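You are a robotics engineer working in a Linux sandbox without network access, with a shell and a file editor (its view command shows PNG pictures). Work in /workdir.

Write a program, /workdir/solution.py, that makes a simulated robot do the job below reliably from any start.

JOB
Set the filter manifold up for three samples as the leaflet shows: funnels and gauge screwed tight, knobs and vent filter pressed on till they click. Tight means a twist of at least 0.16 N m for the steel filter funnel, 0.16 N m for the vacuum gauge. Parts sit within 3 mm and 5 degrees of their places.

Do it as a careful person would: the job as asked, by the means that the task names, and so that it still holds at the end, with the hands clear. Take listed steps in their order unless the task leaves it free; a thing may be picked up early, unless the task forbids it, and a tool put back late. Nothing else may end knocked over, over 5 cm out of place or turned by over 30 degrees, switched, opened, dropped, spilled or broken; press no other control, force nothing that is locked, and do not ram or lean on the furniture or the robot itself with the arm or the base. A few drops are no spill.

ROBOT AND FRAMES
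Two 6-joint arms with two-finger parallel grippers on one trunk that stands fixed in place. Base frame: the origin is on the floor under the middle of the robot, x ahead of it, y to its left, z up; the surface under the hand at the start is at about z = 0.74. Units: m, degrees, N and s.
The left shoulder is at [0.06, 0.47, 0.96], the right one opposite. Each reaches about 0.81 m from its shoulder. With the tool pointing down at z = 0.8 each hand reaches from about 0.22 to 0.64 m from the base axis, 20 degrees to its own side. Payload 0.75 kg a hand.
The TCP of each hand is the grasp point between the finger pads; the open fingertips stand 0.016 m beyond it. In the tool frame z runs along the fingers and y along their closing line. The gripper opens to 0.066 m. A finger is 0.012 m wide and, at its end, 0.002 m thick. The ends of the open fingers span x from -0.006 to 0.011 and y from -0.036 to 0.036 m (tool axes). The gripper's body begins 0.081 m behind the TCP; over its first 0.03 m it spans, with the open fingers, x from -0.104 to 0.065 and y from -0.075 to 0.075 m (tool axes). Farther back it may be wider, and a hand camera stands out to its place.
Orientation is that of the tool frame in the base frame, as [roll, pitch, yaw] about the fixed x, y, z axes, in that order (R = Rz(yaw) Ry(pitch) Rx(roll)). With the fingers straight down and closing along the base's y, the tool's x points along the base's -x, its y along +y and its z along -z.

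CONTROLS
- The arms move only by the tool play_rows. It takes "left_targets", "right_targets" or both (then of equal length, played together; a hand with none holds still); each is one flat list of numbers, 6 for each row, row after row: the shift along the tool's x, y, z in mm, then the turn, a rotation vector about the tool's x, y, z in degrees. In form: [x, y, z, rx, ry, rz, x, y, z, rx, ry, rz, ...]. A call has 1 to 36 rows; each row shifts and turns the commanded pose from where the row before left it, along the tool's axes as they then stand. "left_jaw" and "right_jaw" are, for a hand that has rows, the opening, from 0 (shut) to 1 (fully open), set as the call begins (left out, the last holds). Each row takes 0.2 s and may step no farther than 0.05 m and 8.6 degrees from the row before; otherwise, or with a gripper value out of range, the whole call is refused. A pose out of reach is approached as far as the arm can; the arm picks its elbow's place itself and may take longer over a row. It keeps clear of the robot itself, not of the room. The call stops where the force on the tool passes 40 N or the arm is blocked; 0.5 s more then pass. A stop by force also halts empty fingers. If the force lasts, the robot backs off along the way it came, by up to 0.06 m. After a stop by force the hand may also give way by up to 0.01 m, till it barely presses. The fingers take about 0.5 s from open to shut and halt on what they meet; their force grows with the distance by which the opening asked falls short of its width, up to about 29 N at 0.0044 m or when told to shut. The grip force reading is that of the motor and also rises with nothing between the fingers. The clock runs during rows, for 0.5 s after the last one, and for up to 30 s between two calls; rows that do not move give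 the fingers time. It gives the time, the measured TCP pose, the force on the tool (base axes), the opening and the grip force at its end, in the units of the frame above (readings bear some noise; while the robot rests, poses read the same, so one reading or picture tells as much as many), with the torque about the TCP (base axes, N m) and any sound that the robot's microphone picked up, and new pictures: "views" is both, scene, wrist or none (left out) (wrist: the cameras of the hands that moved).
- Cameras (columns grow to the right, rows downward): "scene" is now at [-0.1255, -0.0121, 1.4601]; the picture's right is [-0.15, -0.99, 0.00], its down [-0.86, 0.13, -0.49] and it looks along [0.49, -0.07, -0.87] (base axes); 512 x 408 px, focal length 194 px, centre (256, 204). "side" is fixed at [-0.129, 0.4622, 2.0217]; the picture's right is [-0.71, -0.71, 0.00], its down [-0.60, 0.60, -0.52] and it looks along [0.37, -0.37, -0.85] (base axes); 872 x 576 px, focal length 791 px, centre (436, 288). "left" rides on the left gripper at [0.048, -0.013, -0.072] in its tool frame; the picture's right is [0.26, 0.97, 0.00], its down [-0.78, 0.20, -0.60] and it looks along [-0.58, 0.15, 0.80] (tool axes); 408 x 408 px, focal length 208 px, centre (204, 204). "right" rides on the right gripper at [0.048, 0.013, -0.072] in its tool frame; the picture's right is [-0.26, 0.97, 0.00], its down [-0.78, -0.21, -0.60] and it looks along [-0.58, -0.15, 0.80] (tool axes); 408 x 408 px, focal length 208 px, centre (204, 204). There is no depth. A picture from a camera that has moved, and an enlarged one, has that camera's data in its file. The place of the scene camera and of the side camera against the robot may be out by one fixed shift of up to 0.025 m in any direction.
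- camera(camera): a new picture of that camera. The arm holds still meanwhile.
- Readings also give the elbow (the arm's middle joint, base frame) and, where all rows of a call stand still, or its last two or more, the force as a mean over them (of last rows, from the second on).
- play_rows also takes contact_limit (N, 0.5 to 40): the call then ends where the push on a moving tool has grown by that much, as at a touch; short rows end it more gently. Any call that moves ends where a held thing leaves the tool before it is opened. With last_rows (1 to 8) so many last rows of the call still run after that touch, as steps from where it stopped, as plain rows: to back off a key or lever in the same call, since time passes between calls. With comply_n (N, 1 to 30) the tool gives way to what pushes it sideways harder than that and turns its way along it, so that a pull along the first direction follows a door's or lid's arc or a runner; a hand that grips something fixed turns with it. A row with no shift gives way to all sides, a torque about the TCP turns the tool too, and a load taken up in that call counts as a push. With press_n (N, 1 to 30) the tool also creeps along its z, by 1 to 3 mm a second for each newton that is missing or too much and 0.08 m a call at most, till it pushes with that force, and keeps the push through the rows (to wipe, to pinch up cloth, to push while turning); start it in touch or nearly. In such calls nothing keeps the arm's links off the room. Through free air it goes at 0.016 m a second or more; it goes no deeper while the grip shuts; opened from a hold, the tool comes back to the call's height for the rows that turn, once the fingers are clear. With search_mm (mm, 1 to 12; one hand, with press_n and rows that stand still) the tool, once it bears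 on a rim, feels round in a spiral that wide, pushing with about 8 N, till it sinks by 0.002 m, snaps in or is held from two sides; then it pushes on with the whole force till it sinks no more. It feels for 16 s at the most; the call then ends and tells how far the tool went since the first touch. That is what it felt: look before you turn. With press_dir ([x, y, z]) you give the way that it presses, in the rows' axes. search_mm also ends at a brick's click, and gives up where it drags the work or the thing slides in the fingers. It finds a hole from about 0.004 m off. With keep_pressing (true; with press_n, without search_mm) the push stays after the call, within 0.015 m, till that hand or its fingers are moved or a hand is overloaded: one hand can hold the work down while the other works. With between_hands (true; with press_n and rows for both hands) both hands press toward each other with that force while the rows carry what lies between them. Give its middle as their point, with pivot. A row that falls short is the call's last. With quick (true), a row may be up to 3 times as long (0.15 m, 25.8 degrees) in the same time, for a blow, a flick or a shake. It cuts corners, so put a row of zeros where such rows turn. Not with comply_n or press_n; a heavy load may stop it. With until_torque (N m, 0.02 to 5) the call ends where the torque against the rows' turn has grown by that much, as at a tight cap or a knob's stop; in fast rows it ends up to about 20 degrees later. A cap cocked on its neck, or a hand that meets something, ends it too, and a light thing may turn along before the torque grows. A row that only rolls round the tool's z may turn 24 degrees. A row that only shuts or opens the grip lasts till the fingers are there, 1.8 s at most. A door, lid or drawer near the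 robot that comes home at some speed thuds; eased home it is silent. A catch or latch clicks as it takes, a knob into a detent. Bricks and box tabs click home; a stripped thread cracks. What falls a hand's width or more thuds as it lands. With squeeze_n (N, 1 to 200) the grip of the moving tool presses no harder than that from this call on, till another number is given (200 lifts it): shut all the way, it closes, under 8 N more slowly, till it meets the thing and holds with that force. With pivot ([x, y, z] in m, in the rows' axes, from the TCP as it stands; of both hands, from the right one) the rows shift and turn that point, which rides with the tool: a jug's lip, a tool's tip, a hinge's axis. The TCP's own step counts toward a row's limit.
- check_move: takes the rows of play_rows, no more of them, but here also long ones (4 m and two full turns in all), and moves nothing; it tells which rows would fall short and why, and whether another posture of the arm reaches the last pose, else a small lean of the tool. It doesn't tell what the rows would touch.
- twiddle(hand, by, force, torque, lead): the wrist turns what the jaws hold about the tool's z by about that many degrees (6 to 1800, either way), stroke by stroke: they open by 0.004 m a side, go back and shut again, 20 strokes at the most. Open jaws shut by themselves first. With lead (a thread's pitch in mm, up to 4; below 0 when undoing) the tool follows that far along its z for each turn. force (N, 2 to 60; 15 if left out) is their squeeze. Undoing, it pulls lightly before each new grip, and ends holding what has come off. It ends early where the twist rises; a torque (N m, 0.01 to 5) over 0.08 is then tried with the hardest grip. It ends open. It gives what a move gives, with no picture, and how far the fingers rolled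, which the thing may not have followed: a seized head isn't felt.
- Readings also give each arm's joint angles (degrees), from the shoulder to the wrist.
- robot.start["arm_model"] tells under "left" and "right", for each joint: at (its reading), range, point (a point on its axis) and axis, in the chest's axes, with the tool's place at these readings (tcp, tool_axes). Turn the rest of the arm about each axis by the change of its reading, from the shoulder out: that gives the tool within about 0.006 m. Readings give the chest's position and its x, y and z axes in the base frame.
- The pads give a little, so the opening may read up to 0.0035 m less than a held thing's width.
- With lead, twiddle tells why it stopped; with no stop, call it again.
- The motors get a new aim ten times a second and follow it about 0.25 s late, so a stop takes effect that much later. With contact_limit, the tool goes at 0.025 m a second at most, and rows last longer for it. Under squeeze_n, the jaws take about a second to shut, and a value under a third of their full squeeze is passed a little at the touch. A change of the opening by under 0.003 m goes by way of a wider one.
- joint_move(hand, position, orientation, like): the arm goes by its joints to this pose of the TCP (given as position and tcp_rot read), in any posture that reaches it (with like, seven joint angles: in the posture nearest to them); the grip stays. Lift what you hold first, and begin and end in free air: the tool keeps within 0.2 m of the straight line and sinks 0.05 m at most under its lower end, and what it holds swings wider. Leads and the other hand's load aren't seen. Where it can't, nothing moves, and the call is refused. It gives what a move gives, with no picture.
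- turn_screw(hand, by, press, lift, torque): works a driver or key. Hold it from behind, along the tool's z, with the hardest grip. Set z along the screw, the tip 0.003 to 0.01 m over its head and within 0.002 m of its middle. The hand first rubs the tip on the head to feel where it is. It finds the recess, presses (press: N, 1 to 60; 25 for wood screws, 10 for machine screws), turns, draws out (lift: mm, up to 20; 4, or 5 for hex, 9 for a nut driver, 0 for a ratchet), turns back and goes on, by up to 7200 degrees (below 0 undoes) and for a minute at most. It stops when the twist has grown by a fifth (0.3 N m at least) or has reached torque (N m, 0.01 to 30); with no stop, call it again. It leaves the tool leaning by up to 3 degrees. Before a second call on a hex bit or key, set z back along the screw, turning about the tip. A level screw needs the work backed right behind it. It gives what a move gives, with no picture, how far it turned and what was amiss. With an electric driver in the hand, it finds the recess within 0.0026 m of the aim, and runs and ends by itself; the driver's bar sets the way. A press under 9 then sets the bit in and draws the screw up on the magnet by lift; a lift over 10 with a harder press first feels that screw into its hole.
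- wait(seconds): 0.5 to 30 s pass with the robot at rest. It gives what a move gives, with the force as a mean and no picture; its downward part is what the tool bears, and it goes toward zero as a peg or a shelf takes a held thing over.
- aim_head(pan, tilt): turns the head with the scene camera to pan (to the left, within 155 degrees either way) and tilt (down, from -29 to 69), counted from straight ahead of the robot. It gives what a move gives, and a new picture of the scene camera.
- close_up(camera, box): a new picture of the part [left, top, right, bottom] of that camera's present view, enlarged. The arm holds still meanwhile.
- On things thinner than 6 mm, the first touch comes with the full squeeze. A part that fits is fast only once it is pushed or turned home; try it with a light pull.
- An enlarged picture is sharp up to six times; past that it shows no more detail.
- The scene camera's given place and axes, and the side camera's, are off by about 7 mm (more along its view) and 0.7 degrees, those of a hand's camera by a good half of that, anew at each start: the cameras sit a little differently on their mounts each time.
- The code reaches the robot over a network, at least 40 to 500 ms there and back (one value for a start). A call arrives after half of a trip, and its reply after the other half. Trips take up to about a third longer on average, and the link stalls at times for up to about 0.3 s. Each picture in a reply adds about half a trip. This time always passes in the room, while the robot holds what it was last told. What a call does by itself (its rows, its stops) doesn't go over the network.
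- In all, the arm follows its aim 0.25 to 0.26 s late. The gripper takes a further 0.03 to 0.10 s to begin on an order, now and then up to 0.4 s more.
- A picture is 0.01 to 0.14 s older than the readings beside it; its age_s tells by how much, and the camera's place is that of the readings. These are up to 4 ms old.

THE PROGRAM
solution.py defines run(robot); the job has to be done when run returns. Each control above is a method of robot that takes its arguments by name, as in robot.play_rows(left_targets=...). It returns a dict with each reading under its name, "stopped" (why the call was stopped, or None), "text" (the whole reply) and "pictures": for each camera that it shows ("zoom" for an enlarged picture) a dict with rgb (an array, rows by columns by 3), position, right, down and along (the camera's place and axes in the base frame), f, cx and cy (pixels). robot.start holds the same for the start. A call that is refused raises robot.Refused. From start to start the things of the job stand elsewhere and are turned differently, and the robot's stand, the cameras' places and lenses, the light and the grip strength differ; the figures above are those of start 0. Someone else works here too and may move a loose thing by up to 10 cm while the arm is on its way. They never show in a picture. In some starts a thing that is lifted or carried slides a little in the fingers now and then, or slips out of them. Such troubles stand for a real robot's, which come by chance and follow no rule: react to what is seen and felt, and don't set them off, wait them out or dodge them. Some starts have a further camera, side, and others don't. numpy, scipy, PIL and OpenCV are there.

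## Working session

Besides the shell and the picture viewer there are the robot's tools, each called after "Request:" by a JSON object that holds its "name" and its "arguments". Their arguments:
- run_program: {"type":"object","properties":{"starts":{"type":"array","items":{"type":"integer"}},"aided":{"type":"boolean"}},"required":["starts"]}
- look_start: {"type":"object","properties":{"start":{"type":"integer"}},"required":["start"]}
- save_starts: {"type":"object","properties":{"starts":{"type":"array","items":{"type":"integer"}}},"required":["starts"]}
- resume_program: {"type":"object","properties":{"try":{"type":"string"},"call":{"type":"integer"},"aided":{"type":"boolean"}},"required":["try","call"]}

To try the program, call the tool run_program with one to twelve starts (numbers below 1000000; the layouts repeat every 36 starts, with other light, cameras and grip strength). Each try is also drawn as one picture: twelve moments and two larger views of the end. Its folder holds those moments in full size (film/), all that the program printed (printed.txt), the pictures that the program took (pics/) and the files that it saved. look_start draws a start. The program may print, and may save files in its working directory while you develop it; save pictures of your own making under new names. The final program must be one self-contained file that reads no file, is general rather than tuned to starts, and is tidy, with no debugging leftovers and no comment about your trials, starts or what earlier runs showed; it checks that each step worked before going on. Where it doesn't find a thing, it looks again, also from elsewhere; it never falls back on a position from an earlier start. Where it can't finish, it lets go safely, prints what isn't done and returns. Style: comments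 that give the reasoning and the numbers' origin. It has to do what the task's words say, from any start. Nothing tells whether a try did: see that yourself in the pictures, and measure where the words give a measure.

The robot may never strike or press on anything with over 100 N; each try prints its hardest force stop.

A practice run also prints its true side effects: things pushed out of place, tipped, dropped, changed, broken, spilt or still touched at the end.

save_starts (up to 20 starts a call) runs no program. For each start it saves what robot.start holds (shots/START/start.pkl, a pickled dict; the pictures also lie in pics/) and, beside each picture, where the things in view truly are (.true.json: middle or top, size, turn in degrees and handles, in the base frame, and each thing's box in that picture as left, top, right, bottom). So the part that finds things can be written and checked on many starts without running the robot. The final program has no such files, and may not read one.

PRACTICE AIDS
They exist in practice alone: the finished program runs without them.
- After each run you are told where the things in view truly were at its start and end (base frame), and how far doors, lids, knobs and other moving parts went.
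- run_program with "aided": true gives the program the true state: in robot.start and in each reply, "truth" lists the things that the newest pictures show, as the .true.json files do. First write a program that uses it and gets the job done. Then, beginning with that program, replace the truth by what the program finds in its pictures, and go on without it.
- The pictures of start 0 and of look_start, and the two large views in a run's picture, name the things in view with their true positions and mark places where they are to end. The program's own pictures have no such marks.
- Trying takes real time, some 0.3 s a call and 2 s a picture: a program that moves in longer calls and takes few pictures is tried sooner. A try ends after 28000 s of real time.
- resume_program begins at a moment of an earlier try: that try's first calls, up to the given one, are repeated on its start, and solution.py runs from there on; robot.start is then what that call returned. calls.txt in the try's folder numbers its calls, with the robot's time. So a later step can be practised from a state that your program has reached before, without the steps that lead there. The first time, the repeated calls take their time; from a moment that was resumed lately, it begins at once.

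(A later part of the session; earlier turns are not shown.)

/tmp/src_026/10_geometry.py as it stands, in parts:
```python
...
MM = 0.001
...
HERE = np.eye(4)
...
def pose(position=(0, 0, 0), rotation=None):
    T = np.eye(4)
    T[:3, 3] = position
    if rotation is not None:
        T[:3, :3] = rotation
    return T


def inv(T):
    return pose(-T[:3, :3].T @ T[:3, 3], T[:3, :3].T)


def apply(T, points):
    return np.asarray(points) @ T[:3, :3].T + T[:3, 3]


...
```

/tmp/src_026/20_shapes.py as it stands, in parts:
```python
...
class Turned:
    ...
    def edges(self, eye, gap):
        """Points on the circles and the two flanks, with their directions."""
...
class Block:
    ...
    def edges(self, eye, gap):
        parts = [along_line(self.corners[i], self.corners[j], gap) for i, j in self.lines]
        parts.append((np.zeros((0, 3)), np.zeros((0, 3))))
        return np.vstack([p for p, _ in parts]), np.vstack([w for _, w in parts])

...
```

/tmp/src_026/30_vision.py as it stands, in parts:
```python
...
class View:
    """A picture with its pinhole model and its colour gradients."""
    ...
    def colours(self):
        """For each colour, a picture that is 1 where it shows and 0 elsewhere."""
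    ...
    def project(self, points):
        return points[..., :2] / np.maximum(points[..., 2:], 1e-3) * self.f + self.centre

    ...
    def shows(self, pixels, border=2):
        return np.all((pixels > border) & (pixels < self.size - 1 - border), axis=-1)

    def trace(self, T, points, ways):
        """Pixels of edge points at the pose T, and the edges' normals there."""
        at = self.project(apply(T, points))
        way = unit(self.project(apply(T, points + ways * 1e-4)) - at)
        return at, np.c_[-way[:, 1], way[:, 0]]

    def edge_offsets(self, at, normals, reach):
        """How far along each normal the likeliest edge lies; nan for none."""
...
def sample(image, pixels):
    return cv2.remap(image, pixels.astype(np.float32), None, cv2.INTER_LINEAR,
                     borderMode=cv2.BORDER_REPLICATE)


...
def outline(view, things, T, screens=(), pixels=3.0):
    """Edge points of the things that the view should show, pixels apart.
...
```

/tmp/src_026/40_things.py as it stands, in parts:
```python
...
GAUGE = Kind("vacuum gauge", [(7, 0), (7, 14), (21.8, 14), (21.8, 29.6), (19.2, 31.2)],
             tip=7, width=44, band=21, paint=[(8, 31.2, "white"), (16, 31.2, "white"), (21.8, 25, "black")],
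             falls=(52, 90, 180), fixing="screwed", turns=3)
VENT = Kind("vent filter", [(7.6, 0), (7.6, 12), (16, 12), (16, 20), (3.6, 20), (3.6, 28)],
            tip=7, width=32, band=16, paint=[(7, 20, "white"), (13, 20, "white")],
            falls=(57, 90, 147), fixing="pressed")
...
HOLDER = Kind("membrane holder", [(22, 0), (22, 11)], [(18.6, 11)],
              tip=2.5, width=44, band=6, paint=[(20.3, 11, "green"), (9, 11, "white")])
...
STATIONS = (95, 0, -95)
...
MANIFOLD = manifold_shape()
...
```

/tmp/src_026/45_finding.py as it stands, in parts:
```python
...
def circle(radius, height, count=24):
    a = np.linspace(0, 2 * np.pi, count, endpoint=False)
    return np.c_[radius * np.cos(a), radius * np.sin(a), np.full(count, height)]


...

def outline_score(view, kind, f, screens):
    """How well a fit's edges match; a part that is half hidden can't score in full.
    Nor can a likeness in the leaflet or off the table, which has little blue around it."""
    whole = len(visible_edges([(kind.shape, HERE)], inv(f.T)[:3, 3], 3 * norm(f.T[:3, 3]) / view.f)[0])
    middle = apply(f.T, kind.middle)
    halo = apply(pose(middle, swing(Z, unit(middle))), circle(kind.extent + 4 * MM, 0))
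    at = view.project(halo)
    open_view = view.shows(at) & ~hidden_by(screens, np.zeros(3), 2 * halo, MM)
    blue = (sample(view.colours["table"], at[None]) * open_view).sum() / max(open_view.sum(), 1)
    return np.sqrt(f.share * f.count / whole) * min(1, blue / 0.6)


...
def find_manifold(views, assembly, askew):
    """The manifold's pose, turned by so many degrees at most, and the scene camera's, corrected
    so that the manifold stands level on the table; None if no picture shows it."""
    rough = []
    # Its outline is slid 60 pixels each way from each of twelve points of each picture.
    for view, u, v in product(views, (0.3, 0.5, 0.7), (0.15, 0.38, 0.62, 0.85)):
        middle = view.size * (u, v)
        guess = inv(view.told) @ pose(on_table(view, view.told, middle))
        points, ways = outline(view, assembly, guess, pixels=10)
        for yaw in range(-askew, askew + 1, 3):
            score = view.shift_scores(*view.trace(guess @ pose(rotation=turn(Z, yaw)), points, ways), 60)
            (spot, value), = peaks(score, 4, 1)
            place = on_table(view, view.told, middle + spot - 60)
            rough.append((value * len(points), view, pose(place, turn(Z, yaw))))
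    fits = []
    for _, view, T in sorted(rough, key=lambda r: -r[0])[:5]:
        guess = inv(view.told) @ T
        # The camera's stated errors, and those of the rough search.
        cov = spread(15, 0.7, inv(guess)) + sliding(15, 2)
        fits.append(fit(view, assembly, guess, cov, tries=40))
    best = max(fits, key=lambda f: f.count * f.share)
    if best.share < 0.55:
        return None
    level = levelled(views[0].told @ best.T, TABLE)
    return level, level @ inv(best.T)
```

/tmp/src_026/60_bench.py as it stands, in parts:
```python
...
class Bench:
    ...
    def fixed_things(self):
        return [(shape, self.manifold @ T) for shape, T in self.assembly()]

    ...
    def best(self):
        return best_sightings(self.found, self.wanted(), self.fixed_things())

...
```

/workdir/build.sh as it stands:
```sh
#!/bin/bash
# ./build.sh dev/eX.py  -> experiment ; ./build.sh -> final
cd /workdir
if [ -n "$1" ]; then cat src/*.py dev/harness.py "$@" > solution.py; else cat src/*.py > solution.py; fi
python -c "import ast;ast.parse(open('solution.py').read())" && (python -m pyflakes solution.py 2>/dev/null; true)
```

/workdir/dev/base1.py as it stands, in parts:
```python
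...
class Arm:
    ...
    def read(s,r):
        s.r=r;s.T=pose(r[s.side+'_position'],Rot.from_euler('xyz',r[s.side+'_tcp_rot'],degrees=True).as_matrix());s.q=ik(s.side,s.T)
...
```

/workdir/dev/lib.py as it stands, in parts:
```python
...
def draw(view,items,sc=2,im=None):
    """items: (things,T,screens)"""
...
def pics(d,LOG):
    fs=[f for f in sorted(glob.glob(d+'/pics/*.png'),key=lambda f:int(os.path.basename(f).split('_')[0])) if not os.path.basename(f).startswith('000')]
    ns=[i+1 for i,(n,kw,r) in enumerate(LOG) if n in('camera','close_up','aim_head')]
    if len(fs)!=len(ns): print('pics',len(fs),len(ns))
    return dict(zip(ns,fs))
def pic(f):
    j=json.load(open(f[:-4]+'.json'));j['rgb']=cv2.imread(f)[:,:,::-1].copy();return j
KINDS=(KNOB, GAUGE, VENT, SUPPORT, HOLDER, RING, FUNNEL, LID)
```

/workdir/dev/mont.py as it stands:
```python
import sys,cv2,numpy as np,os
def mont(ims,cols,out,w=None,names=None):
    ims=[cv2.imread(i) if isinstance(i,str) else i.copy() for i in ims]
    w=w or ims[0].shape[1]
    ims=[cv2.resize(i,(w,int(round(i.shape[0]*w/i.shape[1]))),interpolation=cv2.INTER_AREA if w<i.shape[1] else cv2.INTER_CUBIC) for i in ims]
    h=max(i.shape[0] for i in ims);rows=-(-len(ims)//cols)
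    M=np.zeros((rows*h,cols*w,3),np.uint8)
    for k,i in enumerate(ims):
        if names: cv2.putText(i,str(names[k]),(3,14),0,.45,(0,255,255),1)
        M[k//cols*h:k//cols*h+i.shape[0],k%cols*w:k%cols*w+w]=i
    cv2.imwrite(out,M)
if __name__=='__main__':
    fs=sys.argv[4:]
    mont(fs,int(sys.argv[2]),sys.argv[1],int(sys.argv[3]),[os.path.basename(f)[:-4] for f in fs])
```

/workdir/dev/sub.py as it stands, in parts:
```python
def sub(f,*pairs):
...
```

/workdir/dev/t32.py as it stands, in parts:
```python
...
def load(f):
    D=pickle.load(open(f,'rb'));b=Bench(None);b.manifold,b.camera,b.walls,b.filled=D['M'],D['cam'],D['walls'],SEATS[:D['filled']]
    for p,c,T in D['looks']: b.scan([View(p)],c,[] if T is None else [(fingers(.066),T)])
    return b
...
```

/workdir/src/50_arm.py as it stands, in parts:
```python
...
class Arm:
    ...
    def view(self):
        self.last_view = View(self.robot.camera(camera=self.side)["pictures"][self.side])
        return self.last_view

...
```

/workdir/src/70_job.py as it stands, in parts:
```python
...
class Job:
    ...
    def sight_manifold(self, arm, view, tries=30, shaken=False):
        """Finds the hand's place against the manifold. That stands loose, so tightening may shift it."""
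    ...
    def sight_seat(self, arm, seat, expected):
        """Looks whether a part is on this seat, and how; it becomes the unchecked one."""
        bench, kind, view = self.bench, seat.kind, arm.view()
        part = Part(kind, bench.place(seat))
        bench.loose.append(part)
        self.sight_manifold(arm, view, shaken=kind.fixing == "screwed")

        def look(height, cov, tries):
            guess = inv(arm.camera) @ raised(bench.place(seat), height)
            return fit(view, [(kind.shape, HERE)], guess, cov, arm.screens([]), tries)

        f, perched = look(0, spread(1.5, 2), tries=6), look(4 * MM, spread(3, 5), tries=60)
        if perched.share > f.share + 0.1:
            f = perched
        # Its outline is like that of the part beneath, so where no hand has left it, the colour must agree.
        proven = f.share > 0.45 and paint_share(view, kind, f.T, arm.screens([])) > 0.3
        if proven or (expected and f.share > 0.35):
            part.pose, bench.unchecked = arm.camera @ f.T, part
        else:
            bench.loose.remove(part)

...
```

View /tmp/a.png

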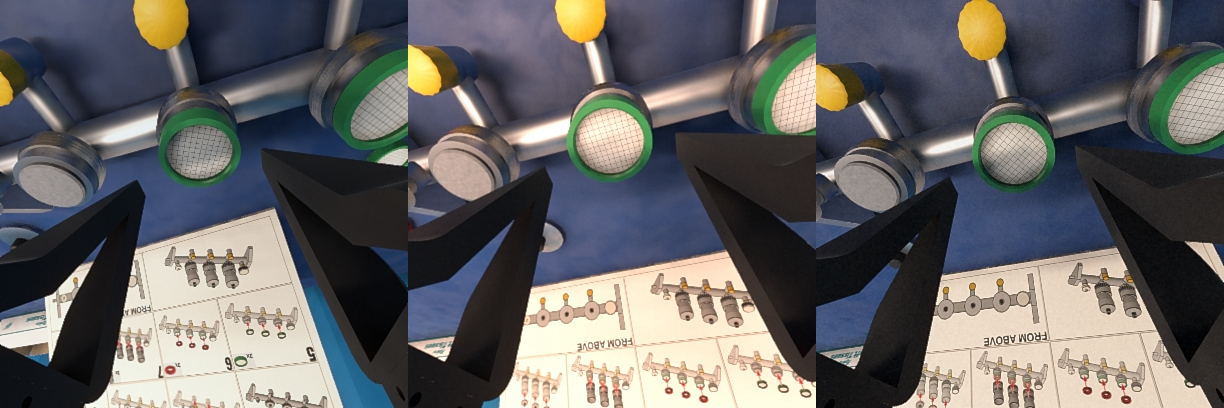

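```bash
cd /workdir && python - <<'EOF'
exec(open('dev/sub.py').read())
sub('src/45_finding.py',('def outline_score(view, kind, f, screens):','''def own_share(view, kind, T, beneath, screens):
    """How much a part at T shows of what the things beneath it lack: a vivid colour, or else some edges."""
    radius, height, colour = kind.paint[0]
    if colour in ("yellow", "green", "red"):
        at = view.project(apply(T, circle(radius * MM, height * MM)))
        return sample(view.colours[colour], at[None]).mean()
    at, normals = view.trace(T, *outline(view, [(kind.shape, HERE)], T, screens))
    own = cdist(at, view.project(outline(view, beneath, HERE)[0])).min(1) > 4
    return np.sum(own & (abs(view.edge_offsets(at, normals, 2)) < 0.8)) / max(own.sum(), 1)


def outline_score(view, kind, f, screens):'''))
sub('src/70_job.py',(('        # Its outline is like that of the part beneath','            part.pose, bench.unchecked = arm.camera'),
'''        # Much of its outline also fits the part beneath, so it must show what only it has.
        beneath = [(shape, inv(arm.camera) @ T) for shape, T in bench.fixed_things()]
        if f.share > (0.35 if expected else 0.45) and own_share(view, kind, f.T, beneath, screens) > 0.3:
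'''),
('''        self.sight_manifold(arm, view, shaken=kind.fixing == "screwed")

''','''        self.sight_manifold(arm, view, shaken=kind.fixing == "screwed")
        screens = arm.screens([])

'''),('guess, cov, arm.screens([]), tries)','guess, cov, screens, tries)'))
EOF
cd dev && cat > t58.py <<'EOF'
# colour of white parts as seen in the scene close-ups and hand views
from lib import *
out=[]
for d in sorted(sum([glob.glob('../runs/%s_*'%a) for a in sys.argv[1:]],[])):
    try:
        LOG,DATA=pickle.load(open(d+'/log.pkl','rb'));P=pics(d,LOG)
        states=sorted(int(f[-8:-4]) for f in glob.glob(d+'/s[0-9]*.pkl'))
        D=pickle.load(open(d+'/s%04d.pkl'%states[0],'rb'))
    except Exception as e: continue
    cam=D['bench']['camera'];ns=[n for n in P if LOG[n-1][0]=='close_up'][:6];row={}
    for n in ns:
        v=View(pic(P[n]))
        for k,T in D['loose']:
            if KINDS[k] in(VENT,GAUGE,HOLDER):
                r,h,c=KINDS[k].paint[1];at=v.project(apply(inv(cam)@T,circle(r*MM,h*MM)))
                if v.shows(at).all():
                    R,G,B=np.median(sample(cv2.GaussianBlur(v.rgb.astype(np.float32),(0,0),.7),at[None])[0],0);m=max(R,G,B)
                    row.setdefault(KINDS[k].name[:3],[]).append(((R-G)/(m+20),(B-G)/(m+20),m,sample(v.colours['white'],at[None]).mean()))
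    print(d[8:],' | '.join('%s %.2f %.2f %d %.2f'%(k,*np.median(v,0)) for k,v in sorted(row.items())))
EOF
python t58.py 01? 02? | awk '{print}' | sort -k4,4n | cut -c1-130 | (head -14; echo ...; tail -8)
```

```text
015_start4 mem 0.01 -0.06 249 1.00 | vac 0.01 -0.04 245 1.00 | ven 0.00 -0.05 254 1.00
017_start48 mem 0.00 -0.06 252 1.00 | vac 0.00 -0.01 247 1.00 | ven 0.00 -0.00 254 1.00
020_start79 mem 0.01 -0.06 252 1.00 | vac 0.01 -0.04 247 1.00 | ven 0.00 -0.02 254 1.00
021_start84 mem 0.02 -0.06 235 1.00 | vac 0.02 -0.04 237 1.00 | ven 0.01 -0.03 238 1.00
014_start0 mem 0.01 -0.05 200 1.00 | vac 0.01 -0.02 202 1.00 | ven -0.00 -0.00 205 1.00
014_start10 mem 0.02 -0.05 244 1.00 | vac 0.01 -0.02 246 1.00 | ven 0.00 -0.02 248 1.00
015_start10 mem 0.02 -0.05 244 1.00 | vac 0.01 -0.02 245 1.00 | ven 0.00 -0.02 248 1.00
020_start42 mem 0.01 -0.05 250 1.00 | vac 0.01 -0.02 249 1.00 | ven 0.01 -0.03 254 1.00
021_start42 mem 0.01 -0.05 250 1.00 | vac 0.01 -0.02 249 1.00 | ven 0.01 -0.03 254 1.00
021_start80 mem 0.02 -0.05 243 1.00 | vac 0.00 -0.03 246 1.00 | ven 0.03 -0.06 252 1.00
021_start88 mem 0.01 -0.05 248 1.00 | vac 0.01 -0.03 243 1.00 | ven 0.00 -0.02 252 1.00
026_start118 mem 0.03 -0.05 245 1.00 | vac 0.02 -0.01 247 1.00 | ven 0.01 -0.00 253 1.00
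026_start121 mem 0.05 -0.05 233 1.00 | vac 0.05 -0.02 230 1.00 | ven 0.05 -0.05 234 1.00
014_start5 mem 0.00 -0.04 253 1.00 | vac 0.00 -0.00 251 1.00 | ven 0.00 -0.01 254 1.00
...
026_start125 mem -0.00 -0.00 247 1.00 | vac -0.00 -0.00 250 1.00 | ven -0.00 -0.00 254 1.00
026_start144 mem -0.00 -0.00 254 1.00 | vac 0.00 -0.00 253 1.00 | ven 0.00 0.00 254 1.00
022_start111 mem -0.06 0.01 249 1.00 | vac -0.07 0.01 252 1.00 | ven -0.07 0.00 254 1.00
023_start111 mem -0.06 0.01 249 1.00 | vac -0.07 0.01 252 1.00 | ven -0.07 0.00 254 1.00
026_start124 mem -0.03 0.01 252 1.00 | vac -0.03 0.01 249 1.00 | ven -0.03 0.02 254 1.00
014_start11 mem -0.04 0.02 244 1.00 | vac -0.03 0.01 236 1.00 | ven -0.01 -0.04 227 1.00
015_start11 mem -0.04 0.02 244 1.00 | vac -0.03 0.01 237 1.00 | ven -0.01 -0.05 228 1.00
026_start120 mem -0.12 0.29 130 0.00 | vac -0.10 0.05 133 0.14 | ven -0.12 0.28 165 0.00
```

```bash
cd /workdir/dev && python t58.py 01? 02? > /tmp/w.txt; sort -k3,3n /tmp/w.txt | (head -6; echo; tail -4); echo; sort -k5,5n /tmp/w.txt | head -8; head -20 ../runs/026_start120/calls.txt | cut -c1-150; head -20 ../runs/026_start120/printed.txt | cut -c1-150
```

```text
026_start120 mem -0.12 0.29 130 0.00 | vac -0.10 0.05 133 0.14 | ven -0.12 0.28 165 0.00
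022_start111 mem -0.06 0.01 249 1.00 | vac -0.07 0.01 252 1.00 | ven -0.07 0.00 254 1.00
023_start111 mem -0.06 0.01 249 1.00 | vac -0.07 0.01 252 1.00 | ven -0.07 0.00 254 1.00
014_start11 mem -0.04 0.02 244 1.00 | vac -0.03 0.01 236 1.00 | ven -0.01 -0.04 227 1.00
015_start11 mem -0.04 0.02 244 1.00 | vac -0.03 0.01 237 1.00 | ven -0.01 -0.05 228 1.00
020_start75 mem -0.04 0.00 246 1.00 | vac -0.04 0.01 248 1.00 | ven -0.05 0.02 253 1.00

017_start52 mem 0.03 -0.03 245 1.00 | vac 0.02 -0.02 241 1.00 | ven 0.01 -0.00 248 1.00
017_start85 mem 0.03 -0.03 247 1.00 | vac 0.02 -0.01 242 1.00 | ven 0.01 -0.01 249 1.00
026_start118 mem 0.03 -0.05 245 1.00 | vac 0.02 -0.01 247 1.00 | ven 0.01 -0.00 253 1.00
026_start121 mem 0.05 -0.05 233 1.00 | vac 0.05 -0.02 230 1.00 | ven 0.05 -0.05 234 1.00

019_start45 
026_start120 mem -0.12 0.29 130 0.00 | vac -0.10 0.05 133 0.14 | ven -0.12 0.28 165 0.00
014_start0 mem 0.01 -0.05 200 1.00 | vac 0.01 -0.02 202 1.00 | ven -0.00 -0.00 205 1.00
015_start0 mem 0.01 -0.04 201 1.00 | vac 0.01 -0.02 200 1.00 | ven -0.00 -0.00 205 1.00
020_start49 mem -0.02 -0.02 223 1.00 | vac -0.03 0.00 222 1.00 | ven -0.03 -0.01 229 1.00
017_start41 mem -0.01 -0.03 225 1.00 | vac -0.02 0.01 235 1.00 | ven -0.02 -0.01 234 1.00
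020_start86 mem -0.00 -0.01 226 1.00 | vac -0.00 0.00 225 1.00 | ven -0.01 0.01 232 1.00
017_start43 mem 0.02 -0.04 231 1.00 | vac 0.02 -0.02 228 1.00 | ven 0.01 -0.01 232 1.00
1 1.9 s joint_move
2 4.7 s joint_move
3 5.9 s aim_head
4 6.1 s close_up
5 6.2 s close_up
6 6.3 s close_up
7 6.5 s close_up
8 6.7 s close_up
9 6.8 s close_up
10 18.0 s aim_head
11 18.2 s close_up
12 18.3 s close_up
13 18.5 s close_up
14 18.6 s close_up
15 18.8 s close_up
16 18.9 s close_up
17 40.5 s aim_head
18 40.6 s close_up
19 40.8 s close_up
20 40.9 s close_up
   #25 fit find_camera  sh 0.93 n 468 sur 2.6 [ 2.4 -1.8 -8.8 -0.1 -0.3 -0. ]
   #25 fit find_camera  sh 0.93 n 469 sur 1.4 [-2.2 -0.6 -2.4 -0.1 -0.3 -0. ]
   #25 fit find_camera  sh 0.93 n 469 sur 2.3 [-6.8  0.6  4.  -0.1 -0.3 -0. ]
   #25 fit find_camera  sh 0.64 n 326 sur 2.7 [-8.7 -0.7  4.4 -0.1 -0.3 -0.2]
   #25 fit find_camera  sh 0.88 n 441 sur 2.5 [ 2.4 -1.8 -8.8 -0.  -0.3  0. ]
   #25 fit find_camera  sh 0.87 n 439 sur 1.3 [-2.2 -0.6 -2.4 -0.  -0.3  0. ]
   #25 fit find_camera  sh 0.87 n 439 sur 2.2 [-6.8  0.7  4.  -0.  -0.3  0. ]
   #25 fit find_camera  sh 0.61 n 303 sur 4.7 [-8.9 -1.3  3.1 -0.1 -0.1 -1.2]
   #25 fit sight_manifold  sh 0.63 n 512 sur 2.0 [-25.4 -12.3 -10.8   2.3  -1.1  -2.1]
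   #28 fit find_camera  sh 0.80 n 381 sur 1.7 [ 4.7 -0.8  1.4  0.1 -0.1 -0.3]
   #28 fit find_camera  sh 0.80 n 381 sur 2.3 [ 0.  -2.   7.8  0.1 -0.1 -0.3]
   #28 fit find_camera  sh 0.68 n 341 sur 3.0 [-2.4 -0.2  7.1  0.3 -0.1  0.6]
   #28 fit find_camera  sh 0.68 n 349 sur 4.5 [-7.  -1.5 13.5  0.2 -0.1  0.6]
   #28 fit find_camera  sh 0.78 n 376 sur 1.8 [ 4.7 -0.9  1.4  0.1 -0.1 -0.3]
   #28 fit find_camera  sh 0.78 n 376 sur 2.4 [ 0.1 -2.1  7.8  0.1 -0.1 -0.3]
   #28 fit find_camera  sh 0.69 n 348 sur 3.1 [-2.3 -0.3  6.9  0.3 -0.2  0.7]
   #28 fit find_camera  sh 0.70 n 360 sur 4.5 [-6.9 -1.5 13.3  0.3 -0.1  0.7]
   #28 fit sight_manifold  sh 0.74 n 513 sur 2.5 [-35.4  -9.3   2.7   3.    2.1   1.3]
#28 t=95 PLAN knob cost 3.7 R0 yaw 0->0 [ 655.7 -420.5]  
   #30 fit sight_part knob sh 0.96 n 65 sur 1.9 [-7.2 -6.4 -2.  -0.3 -0.5 -0. ]
```

```bash
cd /workdir/dev && grep -c aim_head ../runs/0[12]*/calls.txt | grep -v ":1$" | head -20; cat > t59.py <<'EOF'
# margin of find_manifold
from lib import *
import lib
_fit=fit;F=[]
def spy(view,*a,**k):
    f=_fit(view,*a,**k);F.append((f,view));return f
lib.fit=spy
ims=[]
for d in sorted(sum([glob.glob('../runs/%s'%a) for a in sys.argv[1:]],[])):
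    LOG,DATA=pickle.load(open(d+'/log.pkl','rb'));P=pics(d,LOG)
    for h in [n for n in P if LOG[n-1][0]=='aim_head']:
        views=[View(pic(P[n])) for n in range(h+1,h+7)];F.clear()
        r=find_manifold(views,[(MANIFOLD,HERE)],12)
        print(d[8:],h,r is not None,' '.join('%.2f/%d(%d,%d)'%(f.share,f.count,*(v.told@f.T)[:2,3]*1e3) for f,v in F),'faint %.2f'%F[0][1].faint)
        f,v=max(F,key=lambda x:x[0].share*x[0].count);ims.append(draw(v,[([(MANIFOLD,HERE)],f.T,[])]))
mont(ims[:4],2,'/tmp/a.png',800)
EOF
python t59.py '026_start120' '026_start12[1-5]' '026_start14*' '026_start11*'; python t59.py '026_start120'
```

```text
../runs/026_start120/calls.txt:3
026_start117 3 True 0.36/454(442,-182) 0.75/795(442,-278) 0.38/399(441,-181) 0.37/375(442,-372) 0.76/815(442,-278) faint 0.20
026_start118 3 True 0.73/843(439,-254) 0.34/436(439,-158) 0.39/376(436,-157) 0.36/381(440,-349) 0.36/383(440,-349) faint 0.33
026_start119 3 True 0.79/809(485,-235) 0.45/428(485,-329) 0.79/808(485,-235) 0.79/989(485,-235) 0.39/470(482,-138) faint 0.20
026_start120 3 False 0.50/430(506,-38) 0.39/354(507,-228) 0.33/418(508,-228) 0.38/350(507,-228) 0.38/350(507,-228) faint 0.30
026_start120 10 False 0.46/432(503,-42) 0.44/350(506,-232) 0.35/428(506,-231) 0.35/420(506,-232) 0.44/349(506,-232) faint 0.30
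026_start120 17 True 0.75/629(508,-129) 0.36/356(509,-224) 0.74/754(508,-129) 0.33/410(509,-224) 0.74/754(508,-129) faint 0.25
026_start121 3 True 0.75/756(389,-268) 0.77/862(389,-268) 0.37/401(388,-172) 0.37/436(390,-173) 0.39/396(390,-364) faint 0.22
026_start122 3 True 0.75/917(417,-193) 0.44/381(417,-98) 0.43/421(418,-98) 0.75/920(417,-193) 0.45/450(417,-288) faint 0.25
026_start123 3 True 0.77/917(427,-237) 0.43/395(425,-141) 0.37/451(428,-143) 0.77/840(427,-237) 0.77/916(427,-237) faint 0.20
026_start124 3 True 0.77/975(445,-195) 0.43/453(446,-100) 0.46/391(446,-100) 0.35/375(446,-291) 0.76/970(445,-195) faint 0.21
026_start125 3 True 0.78/831(459,-247) 0.48/411(458,-341) 0.35/441(460,-151) 0.79/836(459,-247) 0.76/905(459,-247) faint 0.20
026_start144 3 True 0.75/959(454,-187) 0.44/461(454,-92) 0.48/399(454,-92) 0.75/959(454,-187) 0.35/373(454,-282) faint 0.22
026_start145 3 True 0.40/440(446,-120) 0.40/441(446,-120) 0.78/814(446,-215) 0.36/379(447,-310) 0.44/383(446,-119) faint 0.22
026_start146 3 True 0.36/461(448,-159) 0.72/850(450,-254) 0.38/380(453,-350) 0.37/377(453,-350) 0.39/383(450,-159) faint 0.26
026_start120 3 False 0.50/430(506,-38) 0.39/354(507,-228) 0.33/418(508,-228) 0.38/350(507,-228) 0.38/350(507,-228) faint 0.30
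026_start120 10 False 0.46/432(503,-42) 0.44/350(506,-232) 0.35/428(506,-231) 0.35/420(506,-232) 0.44/349(506,-232) faint 0.30
026_start120 17 True 0.75/629(508,-129) 0.36/356(509,-224) 0.74/754(508,-129) 0.33/410(509,-224) 0.74/754(508,-129) faint 0.25
```

View /tmp/a.png

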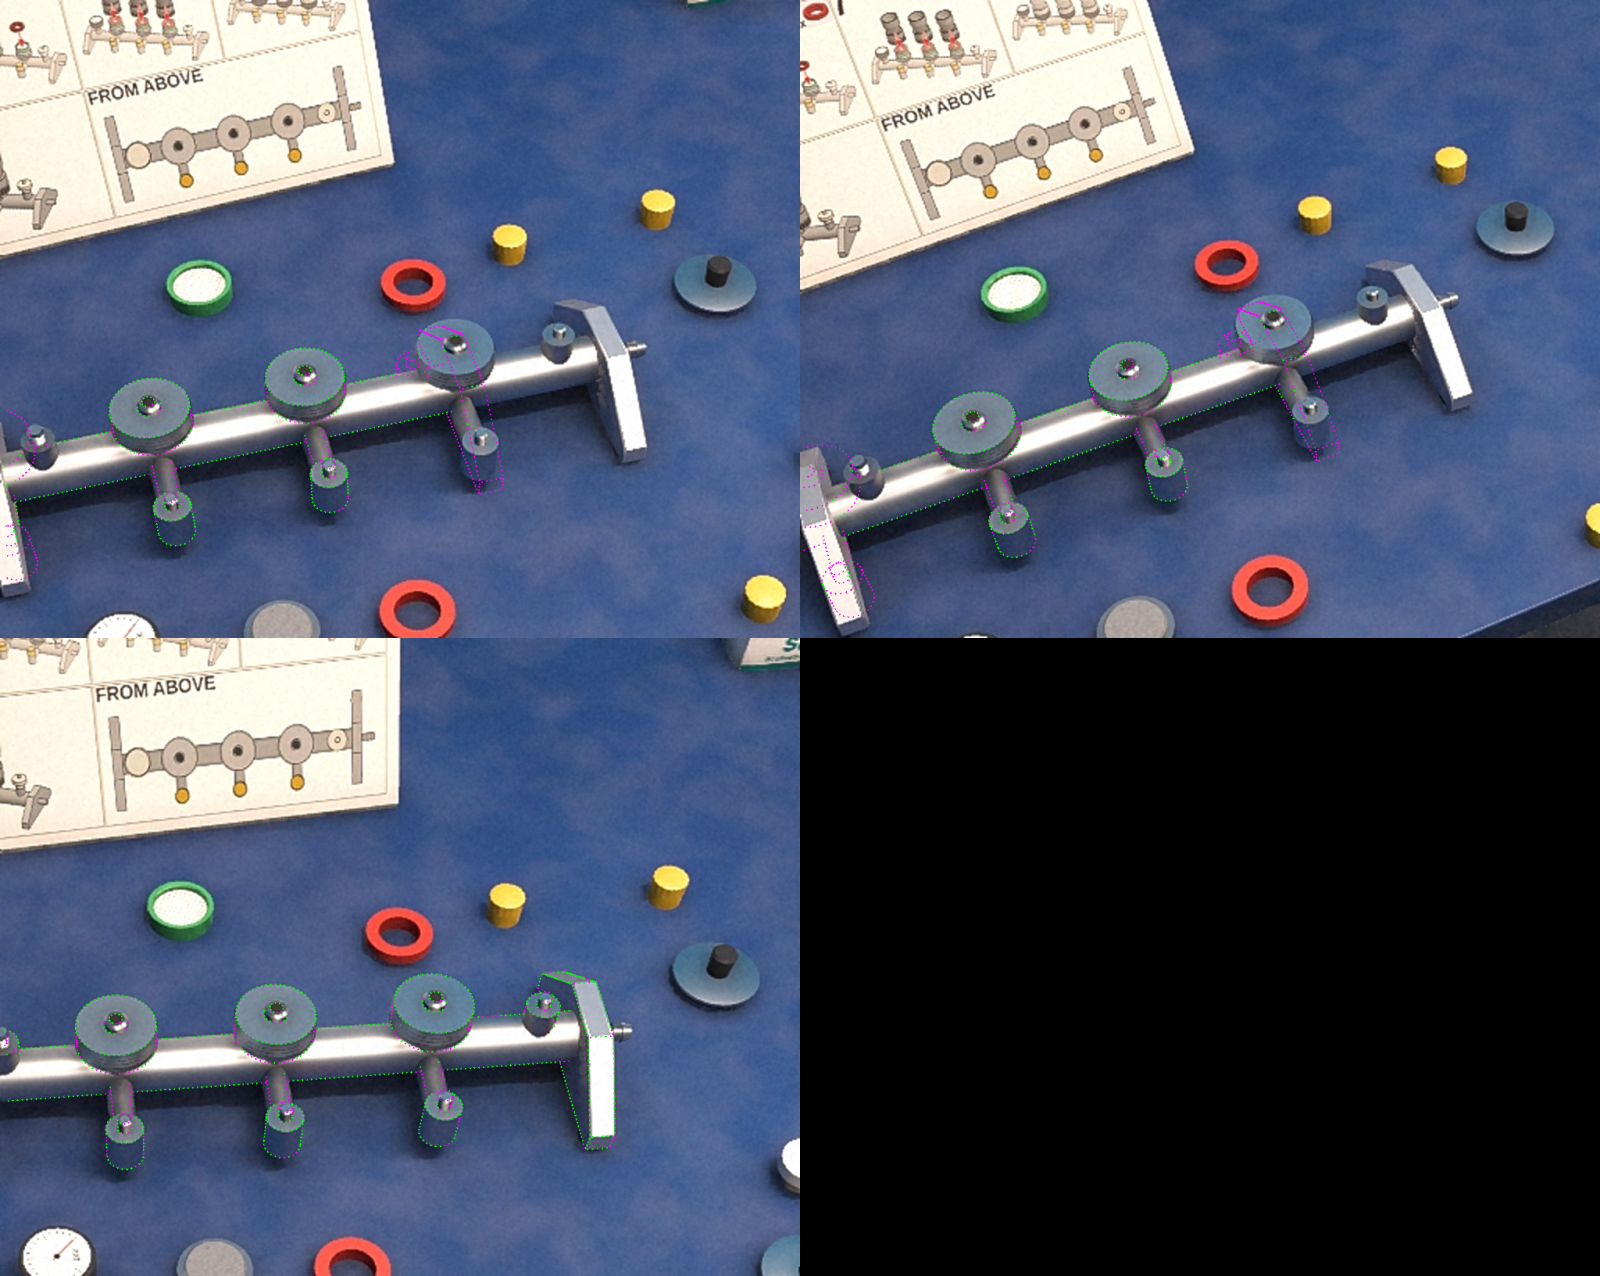

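```bash
cd /workdir && python - <<'EOF'
exec(open('dev/sub.py').read())
sub('src/45_finding.py',('''    fits = []
    for _, view, T in sorted(rough, key=lambda r: -r[0])[:5]:
        guess = inv(view.told) @ T
''','''    fits = []
    # The stations look alike, so that a rough match may be one station off.
    for (_, view, T), y in product(sorted(rough, key=lambda r: -r[0])[:4], STATIONS):
        guess = inv(view.told) @ T @ pose(Y * y * MM)
'''))
EOF
cd dev; sed -i "s/'%.2f\/%d(%d,%d)'%(f.share,f.count,\*(v.told@f.T)\[:2,3\]\*1e3)/'%.2f'%f.share/" t59.py; (time python t59.py '026_*' '023_*' > /tmp/o1.txt) 2>&1 | grep real & python t59.py '021_*' '017_*' > /tmp/o2.txt; wait; cat /tmp/o1.txt /tmp/o2.txt | awk '{n=0;for(i=4;i<=15;i++) if($i>0.6) n++; printf "%s:%s:%d ",$1,$3,n}'
```

```text
real	6m14.750s
023_start110:True:4 023_start111:True:4 023_start112:True:4 023_start113:True:4 023_start114:True:4 023_start115:True:4 023_start116:True:4 023_start45:True:4 023_start47:True:4 023_start53:True:3 023_start82:True:4 023_start83:True:4 026_start117:True:4 026_start118:True:4 026_start119:True:4 026_start120:True:4 026_start120:True:4 026_start120:True:4 026_start121:True:4 026_start122:True:4 026_start123:True:4 026_start124:True:4 026_start125:True:4 026_start144:True:4 026_start145:True:4 026_start146:True:4 017_start41:True:4 017_start43:True:4 017_start45:True:4 017_start48:True:4 017_start50:True:4 017_start51:True:4 017_start52:True:4 017_start53:True:3 017_start72:True:4 017_start76:True:4 017_start78:True:4 017_start85:True:4 021_start108:True:4 021_start109:True:4 021_start42:True:4 021_start75:True:4 021_start80:True:4 021_start81:True:4 021_start82:True:4 021_start83:True:4 021_start84:True:4 021_start87:True:4 021_start88:True:4 021_start89:True:4 
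```

```bash
cd /workdir/dev && cat > t60.py <<'EOF'
from lib import *
res={}
for d in sorted(sum([glob.glob('../runs/%s_*'%a) for a in sys.argv[1:]],[])):
    LOG,DATA=pickle.load(open(d+'/log.pkl','rb'));best={}
    for e in DATA:
        if e[0]=='fit' and e[2]!='perched': k=(e[1],e[2],e[3]);best[k]=max(best.get(k,0),e[6][2])
    for (n,who,name),s in best.items(): res.setdefault((who,name),[]).append((s,d[8:].replace('_start',':'),n))
for k,v in sorted(res.items()):
    v.sort();print(k,len(v),'med %.2f'%v[len(v)//2][0],' '.join('%.2f'%x[0] for x in v[:9]))
EOF
python t60.py 023 026 021; grep -h "Setback" ../runs/02[136]_*/printed.txt | sed 's/[0-9.]\+/N/g' | cut -c1-110 | sort | uniq -c | sort -rn
```

```text
('find_camera', '') 72 med 0.90 0.78 0.79 0.79 0.79 0.80 0.80 0.80 0.81 0.81
('inspect', 'funnel') 118 med 0.66 0.12 0.15 0.16 0.16 0.20 0.21 0.21 0.24 0.33
('inspect', 'gauge') 36 med 0.85 0.76 0.77 0.80 0.80 0.81 0.81 0.81 0.82 0.82
('inspect', 'holder') 108 med 0.74 0.62 0.64 0.66 0.66 0.66 0.66 0.67 0.67 0.68
('inspect', 'knob') 111 med 0.94 0.32 0.37 0.45 0.81 0.82 0.83 0.84 0.85 0.85
('inspect', 'lid') 99 med 0.77 0.62 0.67 0.69 0.69 0.71 0.71 0.71 0.72 0.72
('inspect', 'ring') 116 med 0.88 0.52 0.53 0.59 0.64 0.65 0.68 0.69 0.73 0.73
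('inspect', 'support') 108 med 0.66 0.50 0.50 0.53 0.53 0.53 0.54 0.55 0.55 0.55
('inspect', 'vent') 40 med 0.83 0.61 0.61 0.62 0.64 0.72 0.77 0.78 0.78 0.78
('look', 'funnel') 293 med 0.64 0.50 0.51 0.51 0.53 0.54 0.54 0.55 0.55 0.55
('look', 'gauge') 75 med 0.74 0.67 0.67 0.67 0.68 0.68 0.68 0.69 0.69 0.69
('look', 'holder') 302 med 0.77 0.58 0.60 0.62 0.62 0.63 0.64 0.64 0.65 0.65
('look', 'knob') 226 med 0.82 0.62 0.64 0.64 0.65 0.65 0.66 0.66 0.67 0.68
('look', 'lid') 202 med 0.70 0.50 0.52 0.54 0.55 0.57 0.59 0.59 0.61 0.61
('look', 'ring') 224 med 0.84 0.64 0.67 0.67 0.68 0.68 0.69 0.70 0.70 0.71
('look', 'support') 270 med 0.71 0.53 0.54 0.55 0.56 0.56 0.57 0.58 0.58 0.58
('look', 'vent') 74 med 0.80 0.53 0.61 0.63 0.63 0.66 0.67 0.68 0.70 0.71
('sight_manifold', '') 2260 med 0.67 0.44 0.48 0.49 0.52 0.52 0.53 0.53 0.53 0.53
('sight_part', 'funnel') 396 med 0.67 0.54 0.54 0.56 0.56 0.57 0.57 0.57 0.58 0.58
('sight_part', 'gauge') 74 med 0.84 0.71 0.76 0.76 0.77 0.77 0.77 0.78 0.78 0.78
('sight_part', 'holder') 370 med 0.82 0.00 0.03 0.68 0.69 0.71 0.71 0.71 0.71 0.71
('sight_part', 'knob') 225 med 0.93 0.00 0.00 0.05 0.05 0.07 0.83 0.84 0.84 0.85
('sight_part', 'lid') 204 med 0.85 0.71 0.74 0.76 0.76 0.76 0.77 0.77 0.77 0.77
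('sight_part', 'ring') 222 med 0.93 0.74 0.83 0.83 0.84 0.84 0.84 0.85 0.85 0.85
('sight_part', 'support') 336 med 0.73 0.00 0.00 0.58 0.61 0.62 0.62 0.63 0.63 0.63
('sight_part', 'vent') 80 med 0.85 0.03 0.04 0.06 0.22 0.60 0.62 0.66 0.70 0.73
     18 Setback: the right hand was stopped: stopped in row N (right hand): the held thing left the tool; the commande
     12 Setback: no funnel is in sight and in reachN
      7 Setback: no seal ring is in sight and in reachN
      5 Setback: the valve knob is not where it wasN
      4 Setback: the vent filter is not where it wasN
      4 Setback: the left hand was stopped: stopped in row N (left hand): the held thing left the tool; the commanded 
      2 Setback: the vent filter has popped looseN
      2 Setback: the membrane holder is not where it wasN
      2 Setback: the filter support is not where it wasN
      2 Setback: no valve knob is in sight and in reachN
      1 Setback: the seal ring does not sit rightN
      1 Setback: the seal ring does not go onto its seatN
      1 Setback: the membrane holder does not go onto its seatN
      1 Setback: the fingers missed the membrane holderN
```

```bash
cd /workdir && cat dev/e8.py && ./build.sh dev/e8.py
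```

```text
def experiment(robot):
    _run(robot);_tilted()
```

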